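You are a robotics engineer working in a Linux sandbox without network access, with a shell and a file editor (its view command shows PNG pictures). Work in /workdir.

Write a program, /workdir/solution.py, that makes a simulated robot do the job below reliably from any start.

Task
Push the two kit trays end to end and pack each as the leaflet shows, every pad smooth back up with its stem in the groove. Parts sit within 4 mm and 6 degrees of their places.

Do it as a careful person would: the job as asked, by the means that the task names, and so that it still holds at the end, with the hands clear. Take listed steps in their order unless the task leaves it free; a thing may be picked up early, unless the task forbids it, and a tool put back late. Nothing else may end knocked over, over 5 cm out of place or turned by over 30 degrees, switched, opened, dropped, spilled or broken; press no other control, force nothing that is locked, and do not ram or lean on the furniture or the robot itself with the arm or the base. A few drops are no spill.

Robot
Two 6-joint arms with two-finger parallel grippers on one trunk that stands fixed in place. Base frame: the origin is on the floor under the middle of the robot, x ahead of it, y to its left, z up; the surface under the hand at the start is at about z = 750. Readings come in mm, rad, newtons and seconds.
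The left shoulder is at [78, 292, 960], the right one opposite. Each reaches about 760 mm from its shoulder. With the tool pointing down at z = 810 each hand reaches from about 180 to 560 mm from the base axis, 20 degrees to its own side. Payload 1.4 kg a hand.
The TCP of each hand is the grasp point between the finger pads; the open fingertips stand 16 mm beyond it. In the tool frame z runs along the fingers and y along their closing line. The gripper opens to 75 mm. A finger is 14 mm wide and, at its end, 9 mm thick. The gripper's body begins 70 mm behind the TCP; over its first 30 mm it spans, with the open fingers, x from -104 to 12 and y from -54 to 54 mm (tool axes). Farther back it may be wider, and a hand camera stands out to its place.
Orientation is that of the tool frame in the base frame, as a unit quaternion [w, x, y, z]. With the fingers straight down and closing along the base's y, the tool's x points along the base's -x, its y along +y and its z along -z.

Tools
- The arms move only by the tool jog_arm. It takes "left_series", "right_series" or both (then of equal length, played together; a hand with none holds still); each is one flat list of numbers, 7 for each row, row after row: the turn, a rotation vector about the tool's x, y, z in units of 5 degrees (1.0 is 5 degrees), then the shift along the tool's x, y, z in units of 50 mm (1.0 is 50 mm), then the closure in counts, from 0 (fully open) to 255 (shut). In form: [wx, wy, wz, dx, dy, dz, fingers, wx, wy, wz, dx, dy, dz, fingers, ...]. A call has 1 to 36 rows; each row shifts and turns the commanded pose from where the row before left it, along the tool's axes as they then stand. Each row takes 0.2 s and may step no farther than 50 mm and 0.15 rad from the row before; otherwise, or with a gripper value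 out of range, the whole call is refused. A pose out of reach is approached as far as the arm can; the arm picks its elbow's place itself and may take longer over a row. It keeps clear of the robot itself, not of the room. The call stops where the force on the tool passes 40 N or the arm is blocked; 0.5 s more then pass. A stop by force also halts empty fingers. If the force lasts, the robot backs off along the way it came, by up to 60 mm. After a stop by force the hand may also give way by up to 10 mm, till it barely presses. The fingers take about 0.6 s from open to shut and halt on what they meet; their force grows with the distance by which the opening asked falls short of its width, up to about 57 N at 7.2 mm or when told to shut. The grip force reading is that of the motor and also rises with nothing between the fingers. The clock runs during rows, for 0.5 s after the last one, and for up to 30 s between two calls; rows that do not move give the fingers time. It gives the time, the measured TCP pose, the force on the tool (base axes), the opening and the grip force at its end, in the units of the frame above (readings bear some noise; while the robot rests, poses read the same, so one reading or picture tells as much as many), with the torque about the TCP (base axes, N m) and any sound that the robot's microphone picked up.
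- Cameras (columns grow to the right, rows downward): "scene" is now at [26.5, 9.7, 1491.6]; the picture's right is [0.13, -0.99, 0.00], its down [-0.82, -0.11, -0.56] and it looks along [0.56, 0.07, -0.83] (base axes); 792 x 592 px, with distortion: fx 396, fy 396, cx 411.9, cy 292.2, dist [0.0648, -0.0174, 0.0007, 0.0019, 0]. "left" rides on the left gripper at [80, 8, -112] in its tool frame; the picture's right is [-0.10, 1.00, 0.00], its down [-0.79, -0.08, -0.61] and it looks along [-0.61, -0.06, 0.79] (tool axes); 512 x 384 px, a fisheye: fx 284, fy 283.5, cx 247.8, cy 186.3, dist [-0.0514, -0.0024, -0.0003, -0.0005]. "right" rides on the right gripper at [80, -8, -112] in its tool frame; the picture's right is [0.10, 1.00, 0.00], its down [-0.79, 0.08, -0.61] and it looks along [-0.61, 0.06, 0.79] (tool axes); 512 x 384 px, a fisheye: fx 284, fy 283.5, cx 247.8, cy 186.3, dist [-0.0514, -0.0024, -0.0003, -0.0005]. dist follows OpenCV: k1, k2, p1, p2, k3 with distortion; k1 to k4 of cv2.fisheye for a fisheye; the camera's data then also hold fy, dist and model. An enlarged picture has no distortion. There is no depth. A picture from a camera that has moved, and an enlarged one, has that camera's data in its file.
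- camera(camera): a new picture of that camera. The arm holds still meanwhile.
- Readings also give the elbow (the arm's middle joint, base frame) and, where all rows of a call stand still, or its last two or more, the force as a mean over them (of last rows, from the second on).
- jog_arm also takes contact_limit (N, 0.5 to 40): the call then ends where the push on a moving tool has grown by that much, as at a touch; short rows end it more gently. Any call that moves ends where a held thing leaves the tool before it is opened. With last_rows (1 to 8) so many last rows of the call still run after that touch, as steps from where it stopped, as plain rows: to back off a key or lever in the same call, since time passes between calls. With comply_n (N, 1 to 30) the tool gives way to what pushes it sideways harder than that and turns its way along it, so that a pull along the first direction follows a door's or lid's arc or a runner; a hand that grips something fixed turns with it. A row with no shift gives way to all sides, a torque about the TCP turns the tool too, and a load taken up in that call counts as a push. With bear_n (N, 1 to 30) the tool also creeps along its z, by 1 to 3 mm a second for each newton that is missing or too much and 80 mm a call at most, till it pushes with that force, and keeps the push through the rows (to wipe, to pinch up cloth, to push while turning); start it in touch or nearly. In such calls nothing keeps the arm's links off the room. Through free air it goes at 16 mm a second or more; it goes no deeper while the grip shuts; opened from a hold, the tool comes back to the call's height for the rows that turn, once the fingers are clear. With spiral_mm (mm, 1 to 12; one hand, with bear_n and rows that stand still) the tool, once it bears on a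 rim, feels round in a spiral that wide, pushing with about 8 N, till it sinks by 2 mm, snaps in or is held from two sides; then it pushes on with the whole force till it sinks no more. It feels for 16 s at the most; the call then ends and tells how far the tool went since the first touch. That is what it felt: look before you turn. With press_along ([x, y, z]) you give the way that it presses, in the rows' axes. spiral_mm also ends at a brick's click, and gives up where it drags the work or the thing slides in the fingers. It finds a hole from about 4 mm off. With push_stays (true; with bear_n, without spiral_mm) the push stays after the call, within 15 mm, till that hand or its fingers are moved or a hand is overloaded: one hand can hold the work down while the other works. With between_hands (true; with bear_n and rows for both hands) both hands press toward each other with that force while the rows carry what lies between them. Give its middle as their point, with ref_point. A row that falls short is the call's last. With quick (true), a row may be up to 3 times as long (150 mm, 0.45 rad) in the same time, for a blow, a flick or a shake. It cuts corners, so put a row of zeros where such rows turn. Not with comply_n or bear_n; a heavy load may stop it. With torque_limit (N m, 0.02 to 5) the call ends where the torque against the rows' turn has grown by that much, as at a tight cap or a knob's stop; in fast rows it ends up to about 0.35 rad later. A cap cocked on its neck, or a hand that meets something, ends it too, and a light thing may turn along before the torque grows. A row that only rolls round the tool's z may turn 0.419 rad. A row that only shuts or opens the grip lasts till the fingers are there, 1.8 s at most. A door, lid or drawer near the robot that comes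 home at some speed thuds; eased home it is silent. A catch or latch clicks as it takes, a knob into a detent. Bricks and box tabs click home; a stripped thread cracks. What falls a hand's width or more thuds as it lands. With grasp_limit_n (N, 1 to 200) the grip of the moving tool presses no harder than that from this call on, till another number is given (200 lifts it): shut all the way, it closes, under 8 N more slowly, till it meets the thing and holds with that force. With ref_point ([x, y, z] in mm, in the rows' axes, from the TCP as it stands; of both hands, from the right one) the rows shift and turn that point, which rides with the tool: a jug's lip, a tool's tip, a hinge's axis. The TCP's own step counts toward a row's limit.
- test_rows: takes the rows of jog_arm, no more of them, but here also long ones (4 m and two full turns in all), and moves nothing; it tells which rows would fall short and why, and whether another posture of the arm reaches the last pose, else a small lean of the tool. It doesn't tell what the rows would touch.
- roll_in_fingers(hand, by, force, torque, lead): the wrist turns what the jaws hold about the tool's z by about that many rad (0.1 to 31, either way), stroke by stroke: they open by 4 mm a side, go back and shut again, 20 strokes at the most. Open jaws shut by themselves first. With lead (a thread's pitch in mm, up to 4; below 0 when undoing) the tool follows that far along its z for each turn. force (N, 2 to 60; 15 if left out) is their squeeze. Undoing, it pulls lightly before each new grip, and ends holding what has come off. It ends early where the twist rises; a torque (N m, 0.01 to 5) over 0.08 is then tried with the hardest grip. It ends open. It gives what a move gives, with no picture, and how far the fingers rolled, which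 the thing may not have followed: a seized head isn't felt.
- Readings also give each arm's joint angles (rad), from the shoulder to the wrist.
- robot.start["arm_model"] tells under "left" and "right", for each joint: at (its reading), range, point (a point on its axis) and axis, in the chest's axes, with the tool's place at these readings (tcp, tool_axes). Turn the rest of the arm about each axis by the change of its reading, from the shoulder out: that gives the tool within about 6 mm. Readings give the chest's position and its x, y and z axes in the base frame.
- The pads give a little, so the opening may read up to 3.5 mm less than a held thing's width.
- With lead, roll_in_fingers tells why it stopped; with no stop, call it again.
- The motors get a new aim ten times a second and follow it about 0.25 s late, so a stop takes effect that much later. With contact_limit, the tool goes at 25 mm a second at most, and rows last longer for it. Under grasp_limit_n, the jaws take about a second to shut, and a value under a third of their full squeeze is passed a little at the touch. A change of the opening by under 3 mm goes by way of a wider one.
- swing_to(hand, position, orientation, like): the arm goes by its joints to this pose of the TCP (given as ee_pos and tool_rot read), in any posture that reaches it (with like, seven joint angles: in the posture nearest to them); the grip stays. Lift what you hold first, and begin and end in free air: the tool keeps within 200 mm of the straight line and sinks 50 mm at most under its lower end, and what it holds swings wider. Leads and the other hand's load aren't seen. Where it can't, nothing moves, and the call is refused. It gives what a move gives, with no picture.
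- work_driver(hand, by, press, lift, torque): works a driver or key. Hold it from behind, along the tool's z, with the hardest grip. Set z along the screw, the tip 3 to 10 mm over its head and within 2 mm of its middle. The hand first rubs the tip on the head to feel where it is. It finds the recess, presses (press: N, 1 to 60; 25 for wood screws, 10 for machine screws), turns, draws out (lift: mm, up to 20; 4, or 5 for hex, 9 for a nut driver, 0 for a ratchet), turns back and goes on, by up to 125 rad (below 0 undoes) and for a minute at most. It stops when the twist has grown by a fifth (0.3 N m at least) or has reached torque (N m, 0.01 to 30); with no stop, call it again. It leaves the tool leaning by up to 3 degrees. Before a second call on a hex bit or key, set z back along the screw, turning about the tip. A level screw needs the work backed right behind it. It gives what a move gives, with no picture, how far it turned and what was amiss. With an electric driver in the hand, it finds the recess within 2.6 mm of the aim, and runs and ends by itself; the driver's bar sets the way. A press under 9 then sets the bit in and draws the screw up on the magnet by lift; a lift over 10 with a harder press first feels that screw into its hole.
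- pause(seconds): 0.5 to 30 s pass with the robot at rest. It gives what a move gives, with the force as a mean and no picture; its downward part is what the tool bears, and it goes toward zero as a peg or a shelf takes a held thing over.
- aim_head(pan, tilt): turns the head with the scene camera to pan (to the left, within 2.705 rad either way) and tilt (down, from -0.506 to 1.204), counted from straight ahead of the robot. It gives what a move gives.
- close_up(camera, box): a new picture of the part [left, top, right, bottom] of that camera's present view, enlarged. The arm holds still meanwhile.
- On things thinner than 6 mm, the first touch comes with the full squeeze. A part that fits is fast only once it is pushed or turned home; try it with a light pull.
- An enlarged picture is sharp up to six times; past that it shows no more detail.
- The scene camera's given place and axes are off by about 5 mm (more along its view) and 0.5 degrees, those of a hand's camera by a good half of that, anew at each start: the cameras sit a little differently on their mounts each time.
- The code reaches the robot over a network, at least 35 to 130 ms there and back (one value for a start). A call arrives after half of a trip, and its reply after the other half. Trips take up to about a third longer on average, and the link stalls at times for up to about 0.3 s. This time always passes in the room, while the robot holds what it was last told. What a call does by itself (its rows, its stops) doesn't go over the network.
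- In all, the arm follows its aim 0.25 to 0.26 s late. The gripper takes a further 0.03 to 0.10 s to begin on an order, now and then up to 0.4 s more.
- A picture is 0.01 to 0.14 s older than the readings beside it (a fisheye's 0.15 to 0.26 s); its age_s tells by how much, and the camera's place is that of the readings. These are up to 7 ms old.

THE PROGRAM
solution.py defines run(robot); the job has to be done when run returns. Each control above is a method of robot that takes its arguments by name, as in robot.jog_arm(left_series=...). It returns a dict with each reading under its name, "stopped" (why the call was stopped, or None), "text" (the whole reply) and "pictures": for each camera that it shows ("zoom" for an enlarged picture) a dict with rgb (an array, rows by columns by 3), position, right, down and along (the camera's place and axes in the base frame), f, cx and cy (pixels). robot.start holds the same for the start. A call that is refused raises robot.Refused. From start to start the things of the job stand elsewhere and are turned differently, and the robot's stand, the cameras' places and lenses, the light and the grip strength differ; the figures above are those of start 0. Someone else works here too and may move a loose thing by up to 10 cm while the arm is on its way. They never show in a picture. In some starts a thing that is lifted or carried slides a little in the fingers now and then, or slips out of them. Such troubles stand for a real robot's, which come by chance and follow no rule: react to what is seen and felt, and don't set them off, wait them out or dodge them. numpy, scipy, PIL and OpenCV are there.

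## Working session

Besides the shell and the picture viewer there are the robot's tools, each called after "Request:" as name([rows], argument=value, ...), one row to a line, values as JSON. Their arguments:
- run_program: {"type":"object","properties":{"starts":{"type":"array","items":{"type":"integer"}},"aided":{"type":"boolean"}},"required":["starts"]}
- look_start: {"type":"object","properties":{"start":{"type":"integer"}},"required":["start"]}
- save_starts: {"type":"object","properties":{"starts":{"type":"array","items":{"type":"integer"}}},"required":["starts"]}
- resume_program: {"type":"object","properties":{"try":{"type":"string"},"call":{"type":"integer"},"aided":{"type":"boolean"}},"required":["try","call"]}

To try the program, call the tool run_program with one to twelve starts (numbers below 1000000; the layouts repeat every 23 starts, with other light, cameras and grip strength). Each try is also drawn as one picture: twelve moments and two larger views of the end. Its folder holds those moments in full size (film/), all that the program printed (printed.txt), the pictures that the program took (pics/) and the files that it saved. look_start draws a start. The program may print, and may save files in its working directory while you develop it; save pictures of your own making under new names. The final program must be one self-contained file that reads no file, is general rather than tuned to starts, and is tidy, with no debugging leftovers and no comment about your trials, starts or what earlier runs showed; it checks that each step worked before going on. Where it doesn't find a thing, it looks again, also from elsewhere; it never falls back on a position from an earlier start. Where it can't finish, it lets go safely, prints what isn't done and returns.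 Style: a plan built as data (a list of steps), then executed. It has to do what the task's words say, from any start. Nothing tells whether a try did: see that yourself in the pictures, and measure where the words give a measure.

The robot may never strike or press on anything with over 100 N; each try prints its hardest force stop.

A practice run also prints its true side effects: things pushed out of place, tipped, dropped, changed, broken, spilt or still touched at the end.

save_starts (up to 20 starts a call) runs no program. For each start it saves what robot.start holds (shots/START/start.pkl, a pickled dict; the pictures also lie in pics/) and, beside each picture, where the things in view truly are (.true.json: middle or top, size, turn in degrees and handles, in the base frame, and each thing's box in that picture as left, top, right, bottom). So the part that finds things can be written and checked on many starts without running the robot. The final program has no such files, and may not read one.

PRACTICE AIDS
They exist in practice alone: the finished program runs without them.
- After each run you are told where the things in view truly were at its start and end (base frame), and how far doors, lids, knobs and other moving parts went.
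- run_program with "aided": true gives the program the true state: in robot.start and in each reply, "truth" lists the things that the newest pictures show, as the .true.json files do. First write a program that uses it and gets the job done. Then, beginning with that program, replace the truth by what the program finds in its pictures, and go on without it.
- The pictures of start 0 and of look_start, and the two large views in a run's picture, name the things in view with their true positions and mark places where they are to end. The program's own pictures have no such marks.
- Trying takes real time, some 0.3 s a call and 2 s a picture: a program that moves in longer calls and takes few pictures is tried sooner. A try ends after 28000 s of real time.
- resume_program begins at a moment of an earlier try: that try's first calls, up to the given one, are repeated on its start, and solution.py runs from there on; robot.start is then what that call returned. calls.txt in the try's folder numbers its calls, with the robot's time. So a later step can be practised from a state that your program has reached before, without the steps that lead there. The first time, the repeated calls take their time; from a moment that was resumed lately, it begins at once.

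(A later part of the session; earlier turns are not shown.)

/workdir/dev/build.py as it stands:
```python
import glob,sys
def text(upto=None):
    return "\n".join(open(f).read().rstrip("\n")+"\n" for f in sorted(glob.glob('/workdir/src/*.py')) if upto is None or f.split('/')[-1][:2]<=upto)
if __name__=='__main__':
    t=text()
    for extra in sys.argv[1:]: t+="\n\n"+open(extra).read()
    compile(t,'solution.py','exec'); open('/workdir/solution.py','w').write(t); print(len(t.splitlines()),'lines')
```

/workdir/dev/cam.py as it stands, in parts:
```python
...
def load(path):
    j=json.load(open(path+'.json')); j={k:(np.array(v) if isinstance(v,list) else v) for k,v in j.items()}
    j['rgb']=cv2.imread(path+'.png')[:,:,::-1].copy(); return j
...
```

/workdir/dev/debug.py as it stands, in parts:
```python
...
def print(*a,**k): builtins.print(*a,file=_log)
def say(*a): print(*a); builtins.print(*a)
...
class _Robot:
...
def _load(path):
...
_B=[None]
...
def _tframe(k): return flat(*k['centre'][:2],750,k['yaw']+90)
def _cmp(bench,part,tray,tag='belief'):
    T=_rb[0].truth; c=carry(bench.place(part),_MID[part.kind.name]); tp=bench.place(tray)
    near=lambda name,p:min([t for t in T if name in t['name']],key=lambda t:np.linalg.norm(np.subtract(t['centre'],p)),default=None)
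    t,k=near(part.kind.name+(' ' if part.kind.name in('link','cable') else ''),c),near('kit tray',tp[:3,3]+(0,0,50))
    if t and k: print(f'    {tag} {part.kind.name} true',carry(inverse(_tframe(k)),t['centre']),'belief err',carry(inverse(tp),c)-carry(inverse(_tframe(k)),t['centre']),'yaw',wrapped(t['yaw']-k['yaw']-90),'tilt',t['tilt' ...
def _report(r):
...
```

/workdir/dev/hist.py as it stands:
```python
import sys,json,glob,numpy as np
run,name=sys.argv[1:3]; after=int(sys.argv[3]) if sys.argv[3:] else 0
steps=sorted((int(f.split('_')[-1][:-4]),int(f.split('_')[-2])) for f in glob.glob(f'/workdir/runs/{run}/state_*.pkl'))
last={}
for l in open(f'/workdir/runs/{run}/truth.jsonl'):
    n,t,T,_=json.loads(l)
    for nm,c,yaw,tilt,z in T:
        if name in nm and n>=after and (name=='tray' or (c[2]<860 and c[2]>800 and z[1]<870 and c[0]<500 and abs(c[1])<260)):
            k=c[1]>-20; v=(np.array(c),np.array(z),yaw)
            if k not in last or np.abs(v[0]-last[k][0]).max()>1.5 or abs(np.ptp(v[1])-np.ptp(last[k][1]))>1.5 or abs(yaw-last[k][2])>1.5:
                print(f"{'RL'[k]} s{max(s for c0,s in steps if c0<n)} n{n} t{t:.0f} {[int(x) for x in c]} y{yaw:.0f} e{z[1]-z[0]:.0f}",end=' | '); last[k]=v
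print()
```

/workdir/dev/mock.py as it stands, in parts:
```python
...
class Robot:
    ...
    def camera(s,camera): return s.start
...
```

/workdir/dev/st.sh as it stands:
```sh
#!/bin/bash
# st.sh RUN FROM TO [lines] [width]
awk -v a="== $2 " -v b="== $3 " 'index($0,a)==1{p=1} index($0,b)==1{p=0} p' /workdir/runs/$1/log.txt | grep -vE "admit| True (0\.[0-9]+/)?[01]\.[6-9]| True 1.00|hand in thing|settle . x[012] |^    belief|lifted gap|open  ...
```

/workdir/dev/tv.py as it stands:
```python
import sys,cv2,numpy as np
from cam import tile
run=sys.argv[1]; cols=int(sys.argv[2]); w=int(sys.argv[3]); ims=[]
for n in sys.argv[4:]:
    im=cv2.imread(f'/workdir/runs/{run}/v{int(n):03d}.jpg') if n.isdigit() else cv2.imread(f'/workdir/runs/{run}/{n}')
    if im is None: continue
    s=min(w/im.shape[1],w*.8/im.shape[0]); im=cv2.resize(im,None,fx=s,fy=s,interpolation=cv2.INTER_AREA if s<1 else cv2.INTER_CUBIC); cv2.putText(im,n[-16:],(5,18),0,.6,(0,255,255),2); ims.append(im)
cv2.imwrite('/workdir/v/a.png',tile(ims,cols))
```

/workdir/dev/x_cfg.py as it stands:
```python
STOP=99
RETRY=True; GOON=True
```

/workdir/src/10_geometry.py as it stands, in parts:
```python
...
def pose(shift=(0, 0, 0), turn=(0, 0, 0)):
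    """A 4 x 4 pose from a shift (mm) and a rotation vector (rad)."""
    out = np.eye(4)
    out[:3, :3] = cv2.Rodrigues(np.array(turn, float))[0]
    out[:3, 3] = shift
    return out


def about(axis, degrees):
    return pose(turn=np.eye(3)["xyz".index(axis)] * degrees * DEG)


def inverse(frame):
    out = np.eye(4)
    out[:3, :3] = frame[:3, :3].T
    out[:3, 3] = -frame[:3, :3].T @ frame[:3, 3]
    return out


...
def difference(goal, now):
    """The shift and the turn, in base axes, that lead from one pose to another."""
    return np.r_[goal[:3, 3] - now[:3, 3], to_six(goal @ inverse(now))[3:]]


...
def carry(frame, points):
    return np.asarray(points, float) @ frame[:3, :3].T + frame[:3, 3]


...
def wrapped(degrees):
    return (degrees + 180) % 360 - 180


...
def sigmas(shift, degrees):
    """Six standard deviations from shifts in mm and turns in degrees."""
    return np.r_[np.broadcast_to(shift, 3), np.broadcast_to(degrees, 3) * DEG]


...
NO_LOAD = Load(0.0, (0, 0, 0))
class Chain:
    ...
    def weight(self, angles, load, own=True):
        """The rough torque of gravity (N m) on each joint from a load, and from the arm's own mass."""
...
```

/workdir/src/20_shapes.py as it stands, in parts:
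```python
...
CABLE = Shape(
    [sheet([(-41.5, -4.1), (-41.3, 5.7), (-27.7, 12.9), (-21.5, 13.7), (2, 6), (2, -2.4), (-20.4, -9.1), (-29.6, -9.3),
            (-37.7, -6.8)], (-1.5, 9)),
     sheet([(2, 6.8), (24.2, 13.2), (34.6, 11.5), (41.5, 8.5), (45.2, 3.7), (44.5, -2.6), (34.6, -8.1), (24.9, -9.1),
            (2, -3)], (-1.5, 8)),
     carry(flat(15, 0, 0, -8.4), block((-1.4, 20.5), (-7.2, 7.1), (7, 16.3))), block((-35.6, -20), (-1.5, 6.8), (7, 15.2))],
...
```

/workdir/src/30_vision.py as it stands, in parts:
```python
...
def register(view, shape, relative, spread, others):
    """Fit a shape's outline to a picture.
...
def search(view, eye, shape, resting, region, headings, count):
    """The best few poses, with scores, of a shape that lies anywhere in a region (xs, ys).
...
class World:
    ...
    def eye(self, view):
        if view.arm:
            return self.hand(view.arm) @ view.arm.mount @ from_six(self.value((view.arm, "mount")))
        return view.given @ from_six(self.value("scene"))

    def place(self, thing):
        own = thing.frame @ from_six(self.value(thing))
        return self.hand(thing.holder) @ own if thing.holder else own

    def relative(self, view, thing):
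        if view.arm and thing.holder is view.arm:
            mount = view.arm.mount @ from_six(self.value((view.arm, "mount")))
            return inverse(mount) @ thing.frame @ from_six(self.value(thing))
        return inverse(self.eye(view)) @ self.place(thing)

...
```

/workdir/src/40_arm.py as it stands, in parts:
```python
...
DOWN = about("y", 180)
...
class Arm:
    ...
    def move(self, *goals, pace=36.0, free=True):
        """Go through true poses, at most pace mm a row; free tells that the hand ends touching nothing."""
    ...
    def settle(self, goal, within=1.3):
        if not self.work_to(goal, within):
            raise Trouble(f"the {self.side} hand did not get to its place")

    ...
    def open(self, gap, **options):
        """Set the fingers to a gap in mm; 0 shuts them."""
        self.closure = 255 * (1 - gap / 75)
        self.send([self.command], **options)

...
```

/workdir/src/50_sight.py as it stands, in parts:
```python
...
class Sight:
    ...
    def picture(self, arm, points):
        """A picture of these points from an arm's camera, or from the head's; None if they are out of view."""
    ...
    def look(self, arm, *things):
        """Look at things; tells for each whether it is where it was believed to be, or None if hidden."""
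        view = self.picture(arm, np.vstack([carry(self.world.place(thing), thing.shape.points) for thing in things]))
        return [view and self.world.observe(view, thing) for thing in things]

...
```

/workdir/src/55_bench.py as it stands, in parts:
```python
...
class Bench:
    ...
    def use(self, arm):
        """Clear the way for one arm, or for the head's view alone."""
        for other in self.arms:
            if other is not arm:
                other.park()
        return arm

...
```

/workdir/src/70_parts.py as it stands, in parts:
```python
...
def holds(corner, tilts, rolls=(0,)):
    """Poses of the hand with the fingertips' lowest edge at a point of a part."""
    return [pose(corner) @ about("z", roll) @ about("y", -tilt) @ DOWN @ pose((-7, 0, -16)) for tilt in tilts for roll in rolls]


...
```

View /workdir/v/a.png

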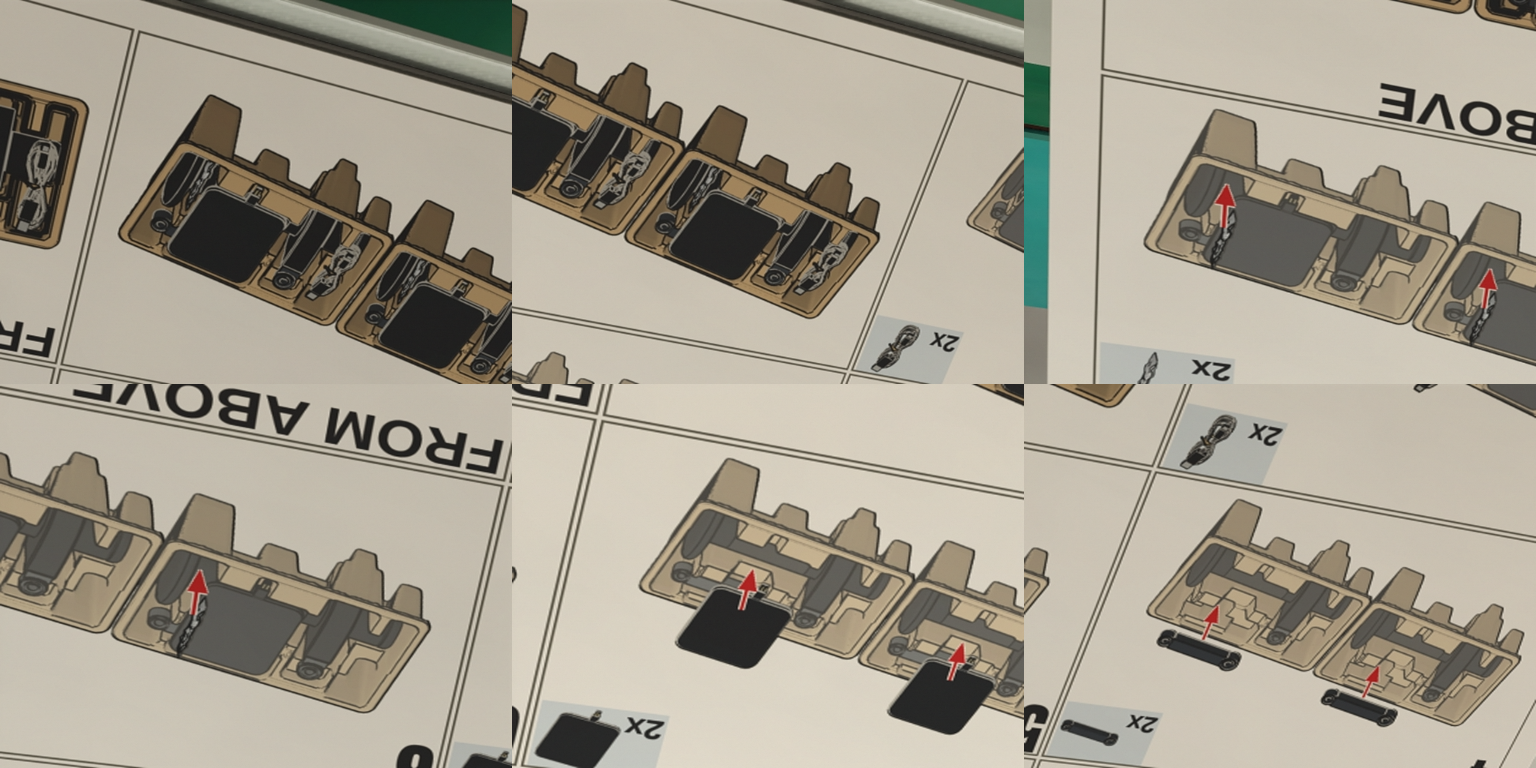

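View /workdir/v/b.png

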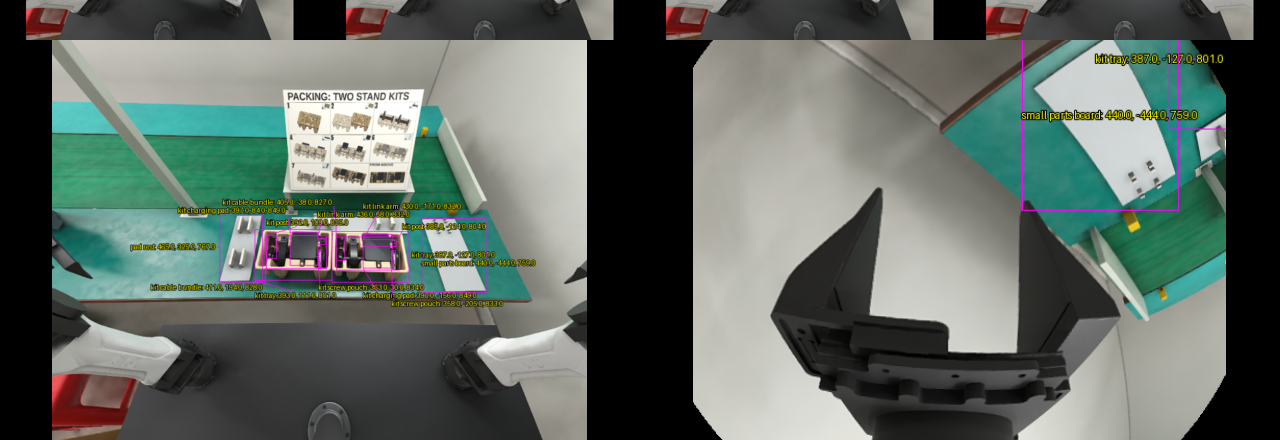

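```bash
cd /workdir/runs; for s in 5 6 11 18; do ../dev/st.sh 048_start$s 9 11 60 130 | grep -E "press|release|before|after|packed|settle" | head -7 | sed 's/pouch true//; s/belief err/err/'; done; python ../dev/hist.py 048_start11 pouch 400;  python ../dev/hist.py 048_start6 pouch 400
```

```text
 press r x1 [0.5 -0.7 -1.2 -0.0 0.1 0.2] F [ 1.9 2.8 -1.1]
 press r x1 [1.2 -0.7 0.2 0.2 -0.1 -0.2] F [0.5 0.4 1.4]
 release at [-2.1 -2.0 0.8 0.1 2.9 -0.2] F [0.5 0.4 1.4]
 before  [-27.3 -79. 86. ] err [-1.5 0.2 -1.1] yaw 0.0 tilt 90 z [ 65. 107.]
 after  [-25.7 -82.5 84. ] err [-3.6 2.5 0.9] yaw 2.0 tilt 90 z [ 58. 111.]
 packed  [-25.8 -81.5 85. ] err [-2.7 -0.1 -1.4] yaw 2.0 tilt 96 z [ 56. 113.]
 settle r x5 [-0.0 -0.4 0.6 -0.0 -0.1 -0.1]
 settle r x4 [-0.2 0.2 0.9 0.3 -0.2 0.2]
 press r x1 [0.8 0.3 1.1 -0.0 0.1 0.0] F [3.4 2.5 0.6]
 press r x3 [1.1 0.4 2.2 -0.0 -0.4 0.0] F [ 1. -0.7 3.6]
 release at [-1.6 -0.8 2.8 0.0 2.6 0.0] F [ 1. -0.7 3.6]
 before  [-25.7 -77.5 87. ] err [-3.1 -0.1 -0. ] yaw -1.0 tilt 90 z [ 66. 108.]
 after  [-26.1 -83. 85. ] err [-3.3 5.9 -2.8] yaw -2.0 tilt 98 z [ 57. 113.]
 press r x1 [-0.1 0.4 2.0 0.2 0.1 0.1] F [2.9 3. 1. ]
 press r x3 [0.9 -0.3 2.9 -0.0 -0.1 0.1] F [0.4 0.7 5.8]
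 release at [-1.9 -1.6 3.5 -0.0 2.9 0.1] F [0.4 0.7 5.8]
 before  [-26.7 -77.5 87. ] err [-2.5 -0.8 0.6] yaw 0.0 tilt 90 z [ 69. 105.]
 after  [-27.2 -81. 86. ] err [-2.3 3.7 -1.3] yaw 3.0 tilt 95 z [ 64. 108.]
 packed  [-27.2 -80. 86. ] err [-0.7 -0.2 -2. ] yaw 5.0 tilt 99 z [ 62. 110.]
 press r x3 [0.2 -0.4 -1.9 -0.2 0.1 -0.3] F [-3. -1.6 -0.2]
 settle r x3 [-0.0 -0.8 0.8 -0.0 0.1 -0.0]
 press r x1 [1.1 -0.3 0.5 0.0 -0.1 -0.3] F [ 2.9 3.6 -0.7]
 press r x2 [0.8 -0.1 1.7 0.1 -0.3 -0.0] F [-1.2 -1.7 3. ]
 release at [-2.0 -1.3 2.4 0.1 2.7 -0.0] F [-1.2 -1.7 3. ]
 before  [-28. -79. 86.] err [-1.1 0.9 0.5] yaw 0.0 tilt 90 z [ 68. 105.]
 after  [-26.6 -80.5 84. ] err [-2.6 1.3 -2.9] yaw 0.0 tilt 90 z [ 55. 112.]
 packed  [-26.6 -80.5 83. ] err [-1.2 1.4 1. ] yaw 0.0 tilt 90 z [ 54. 113.]
L s9 n554 t760 [360, -7, 837] y-1 e36 | L s9 n556 t761 [359, -4, 836] y1 e44 | L s9 n559 t764 [359, -3, 836] y3 e48 | R s10 n583 t803 [354, -243, 838] y0 e40 | L s11 n647 t891 [359, -5, 835] y-2 e66 | L s11 n649 t892 [358, -5, 835] y-2 e68 | 
L s9 n484 t648 [364, 28, 837] y-2 e42 | L s9 n486 t649 [364, 30, 835] y-4 e56 | R s10 n529 t706 [358, -205, 833] y1 e63 | L s11 n592 t797 [364, 31, 834] y-4 e59 | L s11 n594 t798 [364, 30, 834] y-2 e60 | L s11 n597 t801 [363, 30, 834] y-2 e63 | 
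```

```bash
cd /workdir; ls runs/048_start6 | grep pkl | tr '\n' ' '; cat > dev/x_tamp.py <<'EOF'
def _pt(b,tray,name='pouch'):
    r=_rb[0]; r.camera(camera='scene'); T=r.truth; tp=b.place(tray)
    k=min([t for t in T if t['name']=='kit tray'],key=lambda t:np.linalg.norm(np.subtract(t['centre'],tp[:3,3])))
    ps=[(carry(inverse(_tframe(k)),t['centre']),t) for t in T if name in t['name']]
    ps=[p for p in ps if abs(p[0][1])<118]
    if not ps: return None,'hidden'
    c,t=ps[0]; e=t['foot_top_z'][1]-t['foot_top_z'][0]; p=math.degrees(math.asin(min(e/72.5,1))-math.atan2(30,66))
    return c,'%.0f,%.0f,%.0f p%.0f y%.0f l%d'%(*(c-(-27.3,-76.7,84.5)),p,wrapped(t['yaw']-k['yaw']-90),t['tilt']-90)
def _run2(robot):
    r=_rb[0]=_Robot(robot); b=_B[0]=_load('/workdir/runs/'+RESUME)
    for tray in b.trays[::-1]:
        arm=b.use(b.right); arm.closure=255
        at=lambda x,y,z: b.place(tray)@holds((x,y,z),(25,))[0]
        for trial in range(3):
            c,s=_pt(b,tray); out=[s]; y=-79.5 if c is None else min(c[1],-79.5)
            arm.move(at(-38,y,150)); b.sight.look(arm,tray); b.sight.look(None,tray)
            arm.settle(at(-38,y,125),2); arm.settle(at(-38,y,109))
            for p,pace in (((-12,y,106),4),((-1,y,101.5),3),((-7,y,101.5),2),((-7,y,112),1.0)):
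                arm.move(at(*p),pace=pace); d=difference(arm.hand,at(*p))[:3]
                out.append(_pt(b,tray)[1]+' (%.0f %.0f %.0f)'%tuple(d))
            arm.move(at(-7,y,150)); out.append(_pt(b,tray)[1]); say(' | '.join(out))
    b.use(None)
EOF
f=$(ls runs/048_start6 | grep state_12); echo "STOP=99; RESUME='048_start6/$f'" > dev/x_cfg.py; python dev/build.py dev/debug.py dev/x_tamp.py dev/x_cfg.py
```

```text
state_0_0.pkl state_10_490.pkl state_11_533.pkl state_12_598.pkl state_1_41.pkl state_2_42.pkl state_3_158.pkl state_4_203.pkl state_5_237.pkl state_6_271.pkl state_7_384.pkl state_8_411.pkl state_9_452.pkl 1762 lines
```

Request:
resume_program(try="048_start6", call=598, aided=true)

```text
start 6: the program ran to its end; ended at 930 s after 108 calls; force stops 0; side effects: none; picture: runs/049_start6/film.png
truly, at the start (base frame, mm): kit post middle [568.0, 50.0, 804.0], turned 0.0 degrees; kit link arm middle [322.0, -461.0, 764.0], turned 85.0 degrees; kit charging pad middle [392.0, 323.0, 788.0], turned -86.0 degrees; kit screw pouch middle [525.0, -441.0, 771.0], turned -88.0 degrees; kit cable bundle middle [423.0, -429.0, 764.0], turned 94.0 degrees; kit tray middle [393.0, -209.0, 801.0], turned -81.0 degrees; kit post middle [568.0, -195.0, 804.0], turned 0.0 degrees; kit link arm middle [368.0, -446.0, 764.0], turned -89.0 degrees; kit charging pad middle [537.0, 327.0, 788.0], turned -91.0 degrees; kit screw pouch middle [575.0, -439.0, 771.0], turned -88.0 degrees; kit cable bundle middle [474.0, -443.0, 764.0], turned -87.0 degrees; kit tray middle [385.0, 94.0, 801.0], turned -102.0 degrees; small parts board middle [440.0, -444.0, 759.0], turned -88.0 degrees; pad rest middle [465.0, 325.0, 767.0], turned -89.0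 degrees; post rest middle [558.0, -75.0, 775.0], turned -90.0 degrees
truly, at the end (base frame, mm): kit post middle [389.0, 107.0, 806.0], turned 178.0 degrees; kit link arm middle [436.0, 66.0, 832.0], turned -91.0 degrees; kit charging pad middle [395.0, 81.0, 850.0], turned -92.0 degrees; kit screw pouch middle [362.0, 32.0, 837.0], turned 0.0 degrees; kit cable bundle middle [404.0, 197.0, 838.0], turned -3.0 degrees; kit tray middle [383.0, -127.0, 801.0], turned -91.0 degrees; kit post middle [379.0, -124.0, 806.0], turned 179.0 degrees; kit link arm middle [425.0, -172.0, 832.0], turned -91.0 degrees; kit charging pad middle [390.0, -156.0, 850.0], turned -91.0 degrees; kit screw pouch middle [354.0, -205.0, 837.0], turned -3.0 degrees; kit cable bundle middle [474.0, -443.0, 764.0], turned -87.0 degrees; kit tray middle [392.0, 108.0, 801.0], turned -92.0 degrees; small parts board middle [440.0, -444.0, 759.0], turned -88.0 degrees; pad rest middle [465.0, 325.0, 767.0], turned -89.0 degrees
-0,-0,-2 p41 y0 l0 | 3,-0,0 p17 y2 l-1 (-1 -0 -1) | 6,-0,4 p1 y1 l0 (-1 0 3) | 6,-0,4 p1 y1 l0 (3 2 3) | 2,1,-0 p21 y-1 l2 (0 -0 -2) | 2,1,-0 p21 y-1 l2
2,1,-0 p21 y-1 l2 | 2,1,-0 p21 y-1 l2 (-1 1 -0) | 6,1,4 p1 y-1 l0 (0 1 3) | 2,1,6 p5 y-1 l0 (4 3 2) | -0,1,2 p7 y-3 l0 (-1 2 -2) | -0,1,2 p7 y-3 l0
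-0,1,2 p7 y-3 l0 | -0,1,2 p7 y-3 l0 (0 1 1) | 3,1,4 p3 y-3 l-1 (0 -0 2) | 1,1,4 p-0 y-2 l0 (3 2 2) | -0,-0,2 p9 y2 l0 (-0 3 -0) | -0,-0,2 p9 y2 l0
-3,-2,-2 p54 y-2 l1 | 3,-1,0 p16 y-2 l1 (3 1 1) | 2,-2,8 p10 y0 l0 (1 2 1) | -0,-2,4 p3 y0 l2 (3 1 2) | -1,-1,2 p5 y-3 l0 (-1 -0 -1) | -1,-1,2 p5 y-3 l0
-1,-1,2 p5 y-3 l0 | -1,-1,2 p5 y-3 l0 (1 1 -0) | 2,-1,6 p5 y-2 l0 (2 1 2) | -0,-1,4 p2 y-2 l0 (3 2 3) | -0,-1,2 p7 y-3 l0 (-1 -1 0) | -0,-1,2 p7 y-3 l0
-0,-1,2 p7 y-3 l0 | -0,-1,2 p7 y-3 l0 (2 0 -0) | 4,-2,6 p4 y0 l0 (3 1 2) | 1,-2,4 p2 y0 l1 (6 2 2) | -0,-2,2 p10 y-2 l0 (-3 -2 -3) | -0,-2,2 p10 y-2 l0
```

```bash
cd /workdir/runs; for s in 0 3 5 6 11 18; do echo -n "$s: "; grep -E "(belief|before) pouch|pick pouch" 048_start$s/log.txt | python -c "
import sys,re
for l in sys.stdin:
    if 'pick' in l: print('P'+re.search(r'grip \[(.*)\]',l).group(1).split(',')[3],end=' '); continue
    a=re.findall(r'\[([^\]]*)\]',l); z=[float(x) for x in a[2].split()]; print('(%s e%d)'%(' '.join(a[1].split()),z[1]-z[0]),end=' ')
print()" | cut -c1-330; done; python ../dev/hist.py 048_start3 "kit post" 210;  cd ../dev; python tv.py 048_start3 3 420 137 138 165
```

```text
0: P 0.0 (-0.6 -1.3 0.4 e33) (-0. -1.3 -0.5 e32) (-3.3 -0.8 -7.7 e51) (-3.1 1.4 -9.5 e59) 
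3: P 3.0 P 3.0 P 0.0 P 0.0 P 0.0 (-1.6 0.6 1.5 e33) (-0.6 0.3 2.1 e33) (-3.9 1.1 -13.3 e60) (-4.7 0.6 -13.5 e60) (-3.2 1.3 -14.8 e65) 
5: P 0.0 (-1.8 0.6 -0.5 e35) (-1.9 0.9 -1.4 e35) (-1.5 0.2 -1.1 e42) P 3.0 P 3.0 P 3.0 P 3.0 
6: P 0.0 (-4.2 -1.3 0.2 e34) (-3.5 -0.8 -0.2 e33) (-3.1 -0.1 -0. e42) P 3.0 (-3.7 0. -0.6 e33) (-4. -0.1 -0.5 e33) (-3.2 0.1 -13.1 e62) 
11: P 3.0 (-2.4 -1. 1.9 e31) (-2. -1.4 2.2 e33) (-2.5 -0.8 0.6 e36) P 15.0 (1.2 -1. -1.8 e33) (0.1 0.1 -2.3 e33) (-2. -1. -2.7 e40) 
18: P 0.0 (-0.3 -0.2 2.1 e32) (-0.1 -0.2 1.4 e31) (-1.1 0.9 0.5 e37) P 12.0 (-0.9 1.3 2.7 e35) (-1.4 0.8 1.6 e33) (-1.9 1.9 0. e42) 
L s3 n210 t294 [420, 113, 805] y0 e95 | R s4 n241 t338 [427, -117, 805] y0 e92 | R s6 n339 t472 [429, -118, 805] y1 e95 | R s9 n436 t596 [427, -118, 805] y2 e95 | R s10 n520 t704 [424, -120, 806] y-177 e105 | R s10 n532 t717 [425, -117, 806] y-178 e104 | 
```

View /workdir/v/a.png

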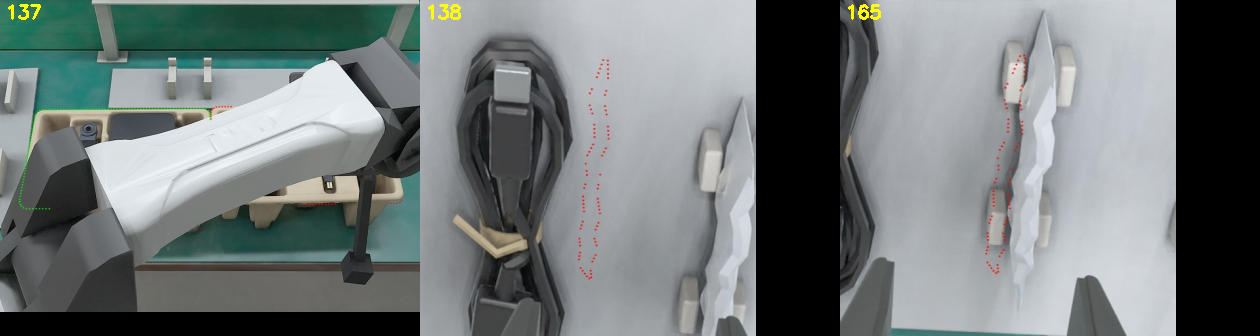

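```bash
cd /workdir/runs; grep -E "pouch" 048_start3/log.txt | head -12 | cut -c1-130; grep -E "pick pouch|pouch [12]: False" 048_start3/log.txt | sed -n 3,12p | cut -c1-110; grep -E "pouch" 048_start5/log.txt | grep -vE "true|PACKED|==" | head -22 | cut -c1-120
```

```text
  v17 admit pouch 1 True [639.2, -409.3, 756.0, 0.3, -0.2, -81.6]
  v18 admit pouch 2 True [589.9, -416.6, 756.0, 0.3, -0.2, -81.9]
== 9 pack a pouch into the left tray call 406 t 554 real 616
 pick pouch 2 right room 14 at [576.0, -427.1, 756.0, 0.4, -0.2, -83.0] grip [-21.0, -0.9, 40.2, 3.0, -7.0, -0.2]
  v138 r pouch 2: False 0.00/0.00 L79 d=[-0.0, -0.0, 0.0, -0.0, -0.0, -0.0]
pack a pouch into the left tray: pouch 2 is not where it was
  v141 s pouch 1: True 0.99 L80 d=[-0.1, 0.1, 0.0, 0.3, 0.0, -0.0]
  v141 s pouch 2: True 0.96 L81 d=[-0.1, 0.1, 0.0, 0.3, 0.0, -0.0]
 pick pouch 2 right room 15 at [576.1, -426.9, 756.0, 0.7, -0.5, -83.0] grip [-21.0, -0.9, 40.2, 3.0, -7.0, -0.2]
  v165 r pouch 2: False 0.37/0.32 L79 d=[-0.0, -0.7, -0.0, -0.0, -0.0, -0.0]
pack a pouch into the left tray: pouch 2 is not where it was
  v168 s pouch 1: True 0.99 L81 d=[-0.0, 0.1, -0.0, 0.2, 0.0, -0.0]
 pick pouch 2 right room 15 at [576.1, -426.9, 756.0, 0.7, -0.5, -83.0] grip [-21.0, -0.9, 40.2, 3.0, -7.0, -0
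  v165 r pouch 2: False 0.37/0.32 L79 d=[-0.0, -0.7, -0.0, -0.0, -0.0, -0.0]
 pick pouch 2 right room 11 at [576.3, -426.8, 756.0, 1.0, -0.7, -83.0] grip [-22.5, 0.0, 40.6, 0.0, -12.0, 0.
  v169 r pouch 2: False 0.00/0.00 L78 d=[0.0, -0.0, 0.0, -0.0, -0.0, -0.0]
 pick pouch 2 right room 12 at [576.4, -426.7, 756.0, 1.2, -0.9, -83.1] grip [-22.5, 0.0, 40.6, 0.0, -12.0, 0.
  v173 r pouch 2: False 0.19/0.03 L78 d=[0.0, 0.7, -0.0, 0.1, -0.1, -0.0]
 pick pouch 2 right room 12 at [576.4, -426.7, 756.0, 1.2, -0.9, -83.1] grip [-22.5, 0.0, 40.6, 0.0, -12.0, 0.
  v17 admit pouch 1 True [542.2, -488.1, 756.0, 0.2, -0.3, -95.3]
  v18 admit pouch 2 True [492.4, -483.7, 756.0, 0.3, -0.3, -95.7]
  v92 s pouch 1: True 0.99 L83 d=[-0.1, 0.2, 0.0, 0.3, -0.0, -0.0]
  v92 s pouch 2: True 0.98 L83 d=[-0.0, 0.1, -0.0, 0.3, 0.0, 0.0]
 pick pouch 2 right room 40 at [506.6, -471.9, 756.0, 0.3, -0.4, -94.5] grip [-21.0, 0.0, 40.2, 0.0, -7.0, 0.0]
  v117 r pouch 2: True 0.45/0.71 L82 d=[0.2, 4.4, -0.0, 0.4, 0.1, 0.3]
  v118 r pouch 2: True 0.55/0.62 L78 d=[-0.3, -0.3, -0.3, 0.0, 0.1, 0.1]
  v119 r pouch 2: None 0.00 L0 d=[0.0, 0.0, 0.0, 0.0, 0.0, 0.0]
  v120 s pouch 2: None 0.00 L0 d=[0.0, 0.0, 0.0, 0.0, 0.0, 0.0]
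  v121 r pouch 2: None 0.00 L0 d=[0.0, 0.0, 0.0, 0.0, 0.0, 0.0]
  v122 s pouch 2: None 0.00 L0 d=[0.0, 0.0, 0.0, 0.0, 0.0, 0.0]
  v123 r pouch 2: True 0.64/0.66 L74 d=[-1.1, -3.7, -0.5, 4.3, -1.4, 0.7]
  v124 s pouch 2: None 0.00 L0 d=[0.0, 0.0, 0.0, 0.0, 0.0, 0.0]
 pick pouch 1 right room 15 at [557.5, -474.8, 756.0, 0.3, -0.5, -94.2] grip [-22.5, -0.9, 40.6, 3.0, -12.0, -0.3]
  v125 r pouch 1: False 0.35/0.49 L78 d=[0.1, 2.3, 0.2, -0.1, -0.0, -0.2]
pack a pouch into the right tray: pouch 1 is not where it was
  v128 s pouch 1: True 0.99 L84 d=[-0.1, 0.1, -0.0, 0.3, 0.0, 0.0]
 pick pouch 1 right room 16 at [558.0, -474.4, 756.0, 0.5, -0.7, -94.1] grip [-22.5, -0.9, 40.6, 3.0, -12.0, -0.3]
  v129 r pouch 1: True 0.53/0.53 L78 d=[0.0, 1.0, -0.0, 0.1, -0.0, -0.0]
  v130 r pouch 1: False 0.42/0.44 L72 d=[-0.3, -0.3, -0.3, 0.1, -0.1, -0.2]
pack a pouch into the right tray: pouch 1 is not where it was
  v133 s pouch 1: True 0.99 L84 d=[-0.0, 0.1, -0.0, 0.3, 0.0, 0.0]
```

```bash
cd /workdir/runs; ls 048_start3/pics | sed -n '300,308p' | tr '\n' ' '; ls 048_start3/pics | wc -l; grep -n -B1 -A1 "^41[0-4] " 048_start3/moves.txt | cut -c1-150 | head -8; python - <<'EOF'
import json,glob
f=sorted(glob.glob('/workdir/shots/3/pics/*right.true.json'))[0]; print(json.load(open(f))['things'][:1])
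EOF
sed -n 1,30p ../dev/cal8.py | cut -c1-200; du -sh /workdir/runs; df -h /workdir | tail -1
```

```text
406_left.png 407_zoom.json 407_zoom.png 409_zoom.json 409_zoom.png 411_zoom.json 411_zoom.png 422_left.json 422_left.png 476
249-408 t567.5 r rows 19 q [-0.22, 1.05, 0.0, 0.55, 1.34, 1.65, 1.17] p [580.2, -388.4, 902.1] gap 25.6 F [-11.2, 1.1, -3.3] 
250:410 t573.1 r rows 22 q [-1.08, 0.01, 0.0, 1.7, 1.11, 1.51, -0.26] p [206.8, -572.7, 1008.2] gap 25.6 F [2.8, -3.1, 1.7] 
251-417 t582.4 r rows 25 q [0.41, 0.59, 0.0, 1.32, 0.74, 1.72, 0.32] p [515.9, -112.8, 921.3] gap 0.2 F [-5.8, -2.6, -0.7] 
[{'name': 'kit post', 'centre': [618.0, 49.0, 804.0], 'size': [92.0, 107.0, 199.0], 'yaw': 0.0, 'tilt': 90, 'foot_top_z': [753.0, 854.0]}]
from shp import *
D='/workdir/runs/008_start15/pics/'; out={}
board=[box((-150,150),(-65,65),(1,6))]; rest=[box((-142.5,142.5),(-50,50),(1,6))]
def put(n,At,pos): out[n]=(At,pos)
for raw,zs,pcs,c,yaw in [(f'{n:03d}_right',[n+1,n+2,n+3],board,[400,-402,750],7) for n in (13,20,27)]+[(f'{n:03d}_left',[n+1,n+2],rest,[402,430,750],4) for n in (88,93,99,105)]:
    p=load(D+raw); A=axes(p); R0=A.T@Rz(yaw); t0=A.T@(c-p['position'])
    R,t,e,w,a=fitp(p,ch(p,'r'),pcs,R0,t0,(25,20,15,10,8,6,4,3,2,2)); At=Rz(yaw)@R.T; pos=c-At@t
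    print(raw,np.sqrt((w*e*e).sum()/w.sum()).round(2),w.mean().round(2),pos-p['position'],np.degrees(Rot.from_matrix(At@A.T).as_rotvec()))
    for z in zs: put(z,At,pos)
for n in (38,42,47,51,56,61,70,74,79):
    p=load(D+f'{n:03d}_'+('right' if n<65 else 'left')); A=axes(p); c,yaw=([360,-159,751],4) if n<65 else ([338,180,751],0)
    R0=A.T@Rz(yaw); t0=A.T@(c-p['position']); R,t,e,w,a=fitp(p,ch(p,'r'),[rim((73.5,117.5,10.5,96,102,3))],R0,t0,(15,10,8,6,4,3,2,2),(.03,7)); At=Rz(yaw)@R.T; pos=c-At@t
    print(n,np.sqrt((w*e*e).sum()/w.sum()).round(2),w.mean().round(2),pos-p['position'],np.degrees(Rot.from_matrix(At@A.T).as_rotvec())); put(n+1,At,pos)
p=load('/workdir/runs/005_start15/pics/008_zoom'); A=axes(p); c=np.array([360,-159,751]); R,t,e,w,a=fitp(p,ch(p,'r'),[rim((73.5,117.5,10.5,96,102,3))],A.T@Rz(4),A.T@(c-p['position']),(25,20,15,10,8,6,
At=Rz(4)@R.T; pos=c-At@t; print(pos-p['position'],np.degrees(Rot.from_matrix(At@A.T).as_rotvec()))
for n in range(3,9): put(n,At,pos)
pickle.dump(out,open('/workdir/dev/cal8.pkl','wb'))
def rel(n,c,yaw): At,pos=out[n]; return load(D+f'{n:03d}_zoom'),At.T@Rz(yaw),At.T@(np.array(c)-pos)
ims=[]
for n in (14,21,28): ims.append(ortho(*rel(n,[328,-410,756],6),[0,0,14],[0,-1,0],[1,0,0],(-62,62),(-17,17),4))
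for n in (15,22,29): ims.append(ortho(*rel(n,[378,-405,756],5),[0,0,12],[0,-1,0],[1,0,0],(-62,62),(-17,17),4))
for n in (16,23,30): ims.append(ortho(*rel(n,[484,-392,756],7),[0,0,30],[0,-1,0],[1,0,0],(-62,62),(-17,17),4))
for n,c,y in ((3,[328,-410,756],6),(4,[378,-405,756],5),(5,[484,-392,756],7)): ims.append(ortho(*rel(n,c,y),[0,0,0],[0,-1,0],[0,0,1],(-62,62),(-15,40),4))
save('/workdir/v/a.png',np.vstack([tile(ims[:9],3),tile(ims[9:],3)]))
3.8G	/workdir/runs
/dev/vda        252G  5.4G   76G   7% /
```

```bash
cd /workdir; python -c "
import json,glob
f=sorted(glob.glob('/workdir/shots/3/pics/*right.true.json'))[0]; d=json.load(open(f)); print({k:str(v)[:200] for k,v in d.items() if k!='things'})"
cat > dev/x_lash.py <<'EOF'
def _run2(robot):
    r=_rb[0]=_Robot(robot); b=_B[0]=_load('/workdir/runs/'+RESUME); w=b.world
    arm=b.use(b.right); arm.closure=0
    cable=[c for c in b.things['cable'] if c not in b.packed][0]
    b.sight.look(None,cable); base=b.place(cable); data=[]
    def probe(tag,goal):
        arm.move(goal); time.sleep(0.3)
        view=b.sight.picture(arm,carry(base,CABLE.points*1.8)); exp=w.relative(view,cable)
        fit=register(view,CABLE,exp,np.diag(sigmas((9,9,1),(1,1,2))**2),[])
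        d=(w.eye(view)@fit.pose-base)[:3,3]; tq=arm.chain.weight(arm.angles,NO_LOAD)
        data.append((arm.angles,d,fit.share))
        return '%s[%.2f %.2f] %.0f,%.0f%s'%(tag,tq[3],tq[4],d[0],d[1],'' if fit.share>.6 else '?')
    at=lambda lean,tilt: base@pose((-10,0,30))@about('x',lean)@about('y',-tilt)@DOWN@pose((0,0,-60))
    say(' | '.join(probe(l,at(l,7)) for l in (12,8,4,0,-4,-8,-12,-8,-4,0,4,8,12)))
    say(' | '.join(probe(t,at(10,t)) for t in (20,10,0,-10,-20,-10,0,10,20,30)))
    b.use(None)
EOF
python dev/build.py dev/debug.py dev/x_lash.py dev/x_cfg.py
```

```text
{'time_s': '0.0'}
1756 lines
```

Request:
resume_program(try="048_start6", call=598, aided=true)

```text
start 6: the program ran to its end; ended at 856 s after 49 calls; force stops 0; side effects: none; picture: runs/050_start6/film.png
truly, at the start (base frame, mm): kit post middle [568.0, 50.0, 804.0], turned 0.0 degrees; kit link arm middle [322.0, -461.0, 764.0], turned 85.0 degrees; kit charging pad middle [392.0, 323.0, 788.0], turned -86.0 degrees; kit screw pouch middle [525.0, -441.0, 771.0], turned -88.0 degrees; kit cable bundle middle [423.0, -429.0, 764.0], turned 94.0 degrees; kit tray middle [393.0, -209.0, 801.0], turned -81.0 degrees; kit post middle [568.0, -195.0, 804.0], turned 0.0 degrees; kit link arm middle [368.0, -446.0, 764.0], turned -89.0 degrees; kit charging pad middle [537.0, 327.0, 788.0], turned -91.0 degrees; kit screw pouch middle [575.0, -439.0, 771.0], turned -88.0 degrees; kit cable bundle middle [474.0, -443.0, 764.0], turned -87.0 degrees; kit tray middle [385.0, 94.0, 801.0], turned -102.0 degrees; small parts board middle [440.0, -444.0, 759.0], turned -88.0 degrees; pad rest middle [465.0, 325.0, 767.0], turned -89.0 degrees; post rest middle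 [558.0, -75.0, 775.0], turned -90.0 degrees
truly, at the end (base frame, mm): kit post middle [392.0, 107.0, 805.0], turned -2.0 degrees; kit link arm middle [437.0, 66.0, 832.0], turned -91.0 degrees; kit charging pad middle [397.0, 81.0, 849.0], turned -92.0 degrees; kit screw pouch middle [362.0, 32.0, 833.0], turned -2.0 degrees; kit cable bundle middle [403.0, 197.0, 838.0], turned -3.0 degrees; kit tray middle [384.0, -127.0, 801.0], turned -91.0 degrees; kit post middle [383.0, -123.0, 805.0], turned -1.0 degrees; kit link arm middle [428.0, -172.0, 832.0], turned -91.0 degrees; kit charging pad middle [391.0, -157.0, 852.0], turned -92.0 degrees; kit screw pouch middle [352.0, -205.0, 832.0], turned -3.0 degrees; kit cable bundle middle [474.0, -443.0, 764.0], turned -87.0 degrees; kit tray middle [392.0, 108.0, 801.0], turned -92.0 degrees; small parts board middle [440.0, -444.0, 759.0], turned -88.0 degrees; pad rest middle [465.0, 325.0, 767.0], turned -89.0 degrees
12[0.49 0.06] -1,2 | 8[0.41 0.04] -1,3 | 4[0.30 0.03] -2,3 | 0[0.19 0.01] -2,3 | -4[0.10 -0.01] -3,2 | -8[-0.00 -0.02] -3,3 | -12[-0.10 -0.03] -3,3 | -8[-0.01 -0.02] -3,0 | -4[0.10 -0.01] -2,-0 | 0[0.19 0.01] -2,-0 | 4[0.30 0.03] -2,0 | 8[0.40 0.04] -1,1 | 12[0.49 0.06] -1,1
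20[0.55 -0.08] -0,1 | 10[0.47 0.02] -2,1 | 0[0.36 0.12] -2,1 | -10[0.18 0.20] -2,1 | -20[-0.01 0.28] -3,2 | -10[0.19 0.21] -1,3 | 0[0.36 0.12] -1,3 | 10[0.47 0.02] -1,2 | 20[0.54 -0.08] -0,1 | 30[0.56 -0.19] -0,0
```

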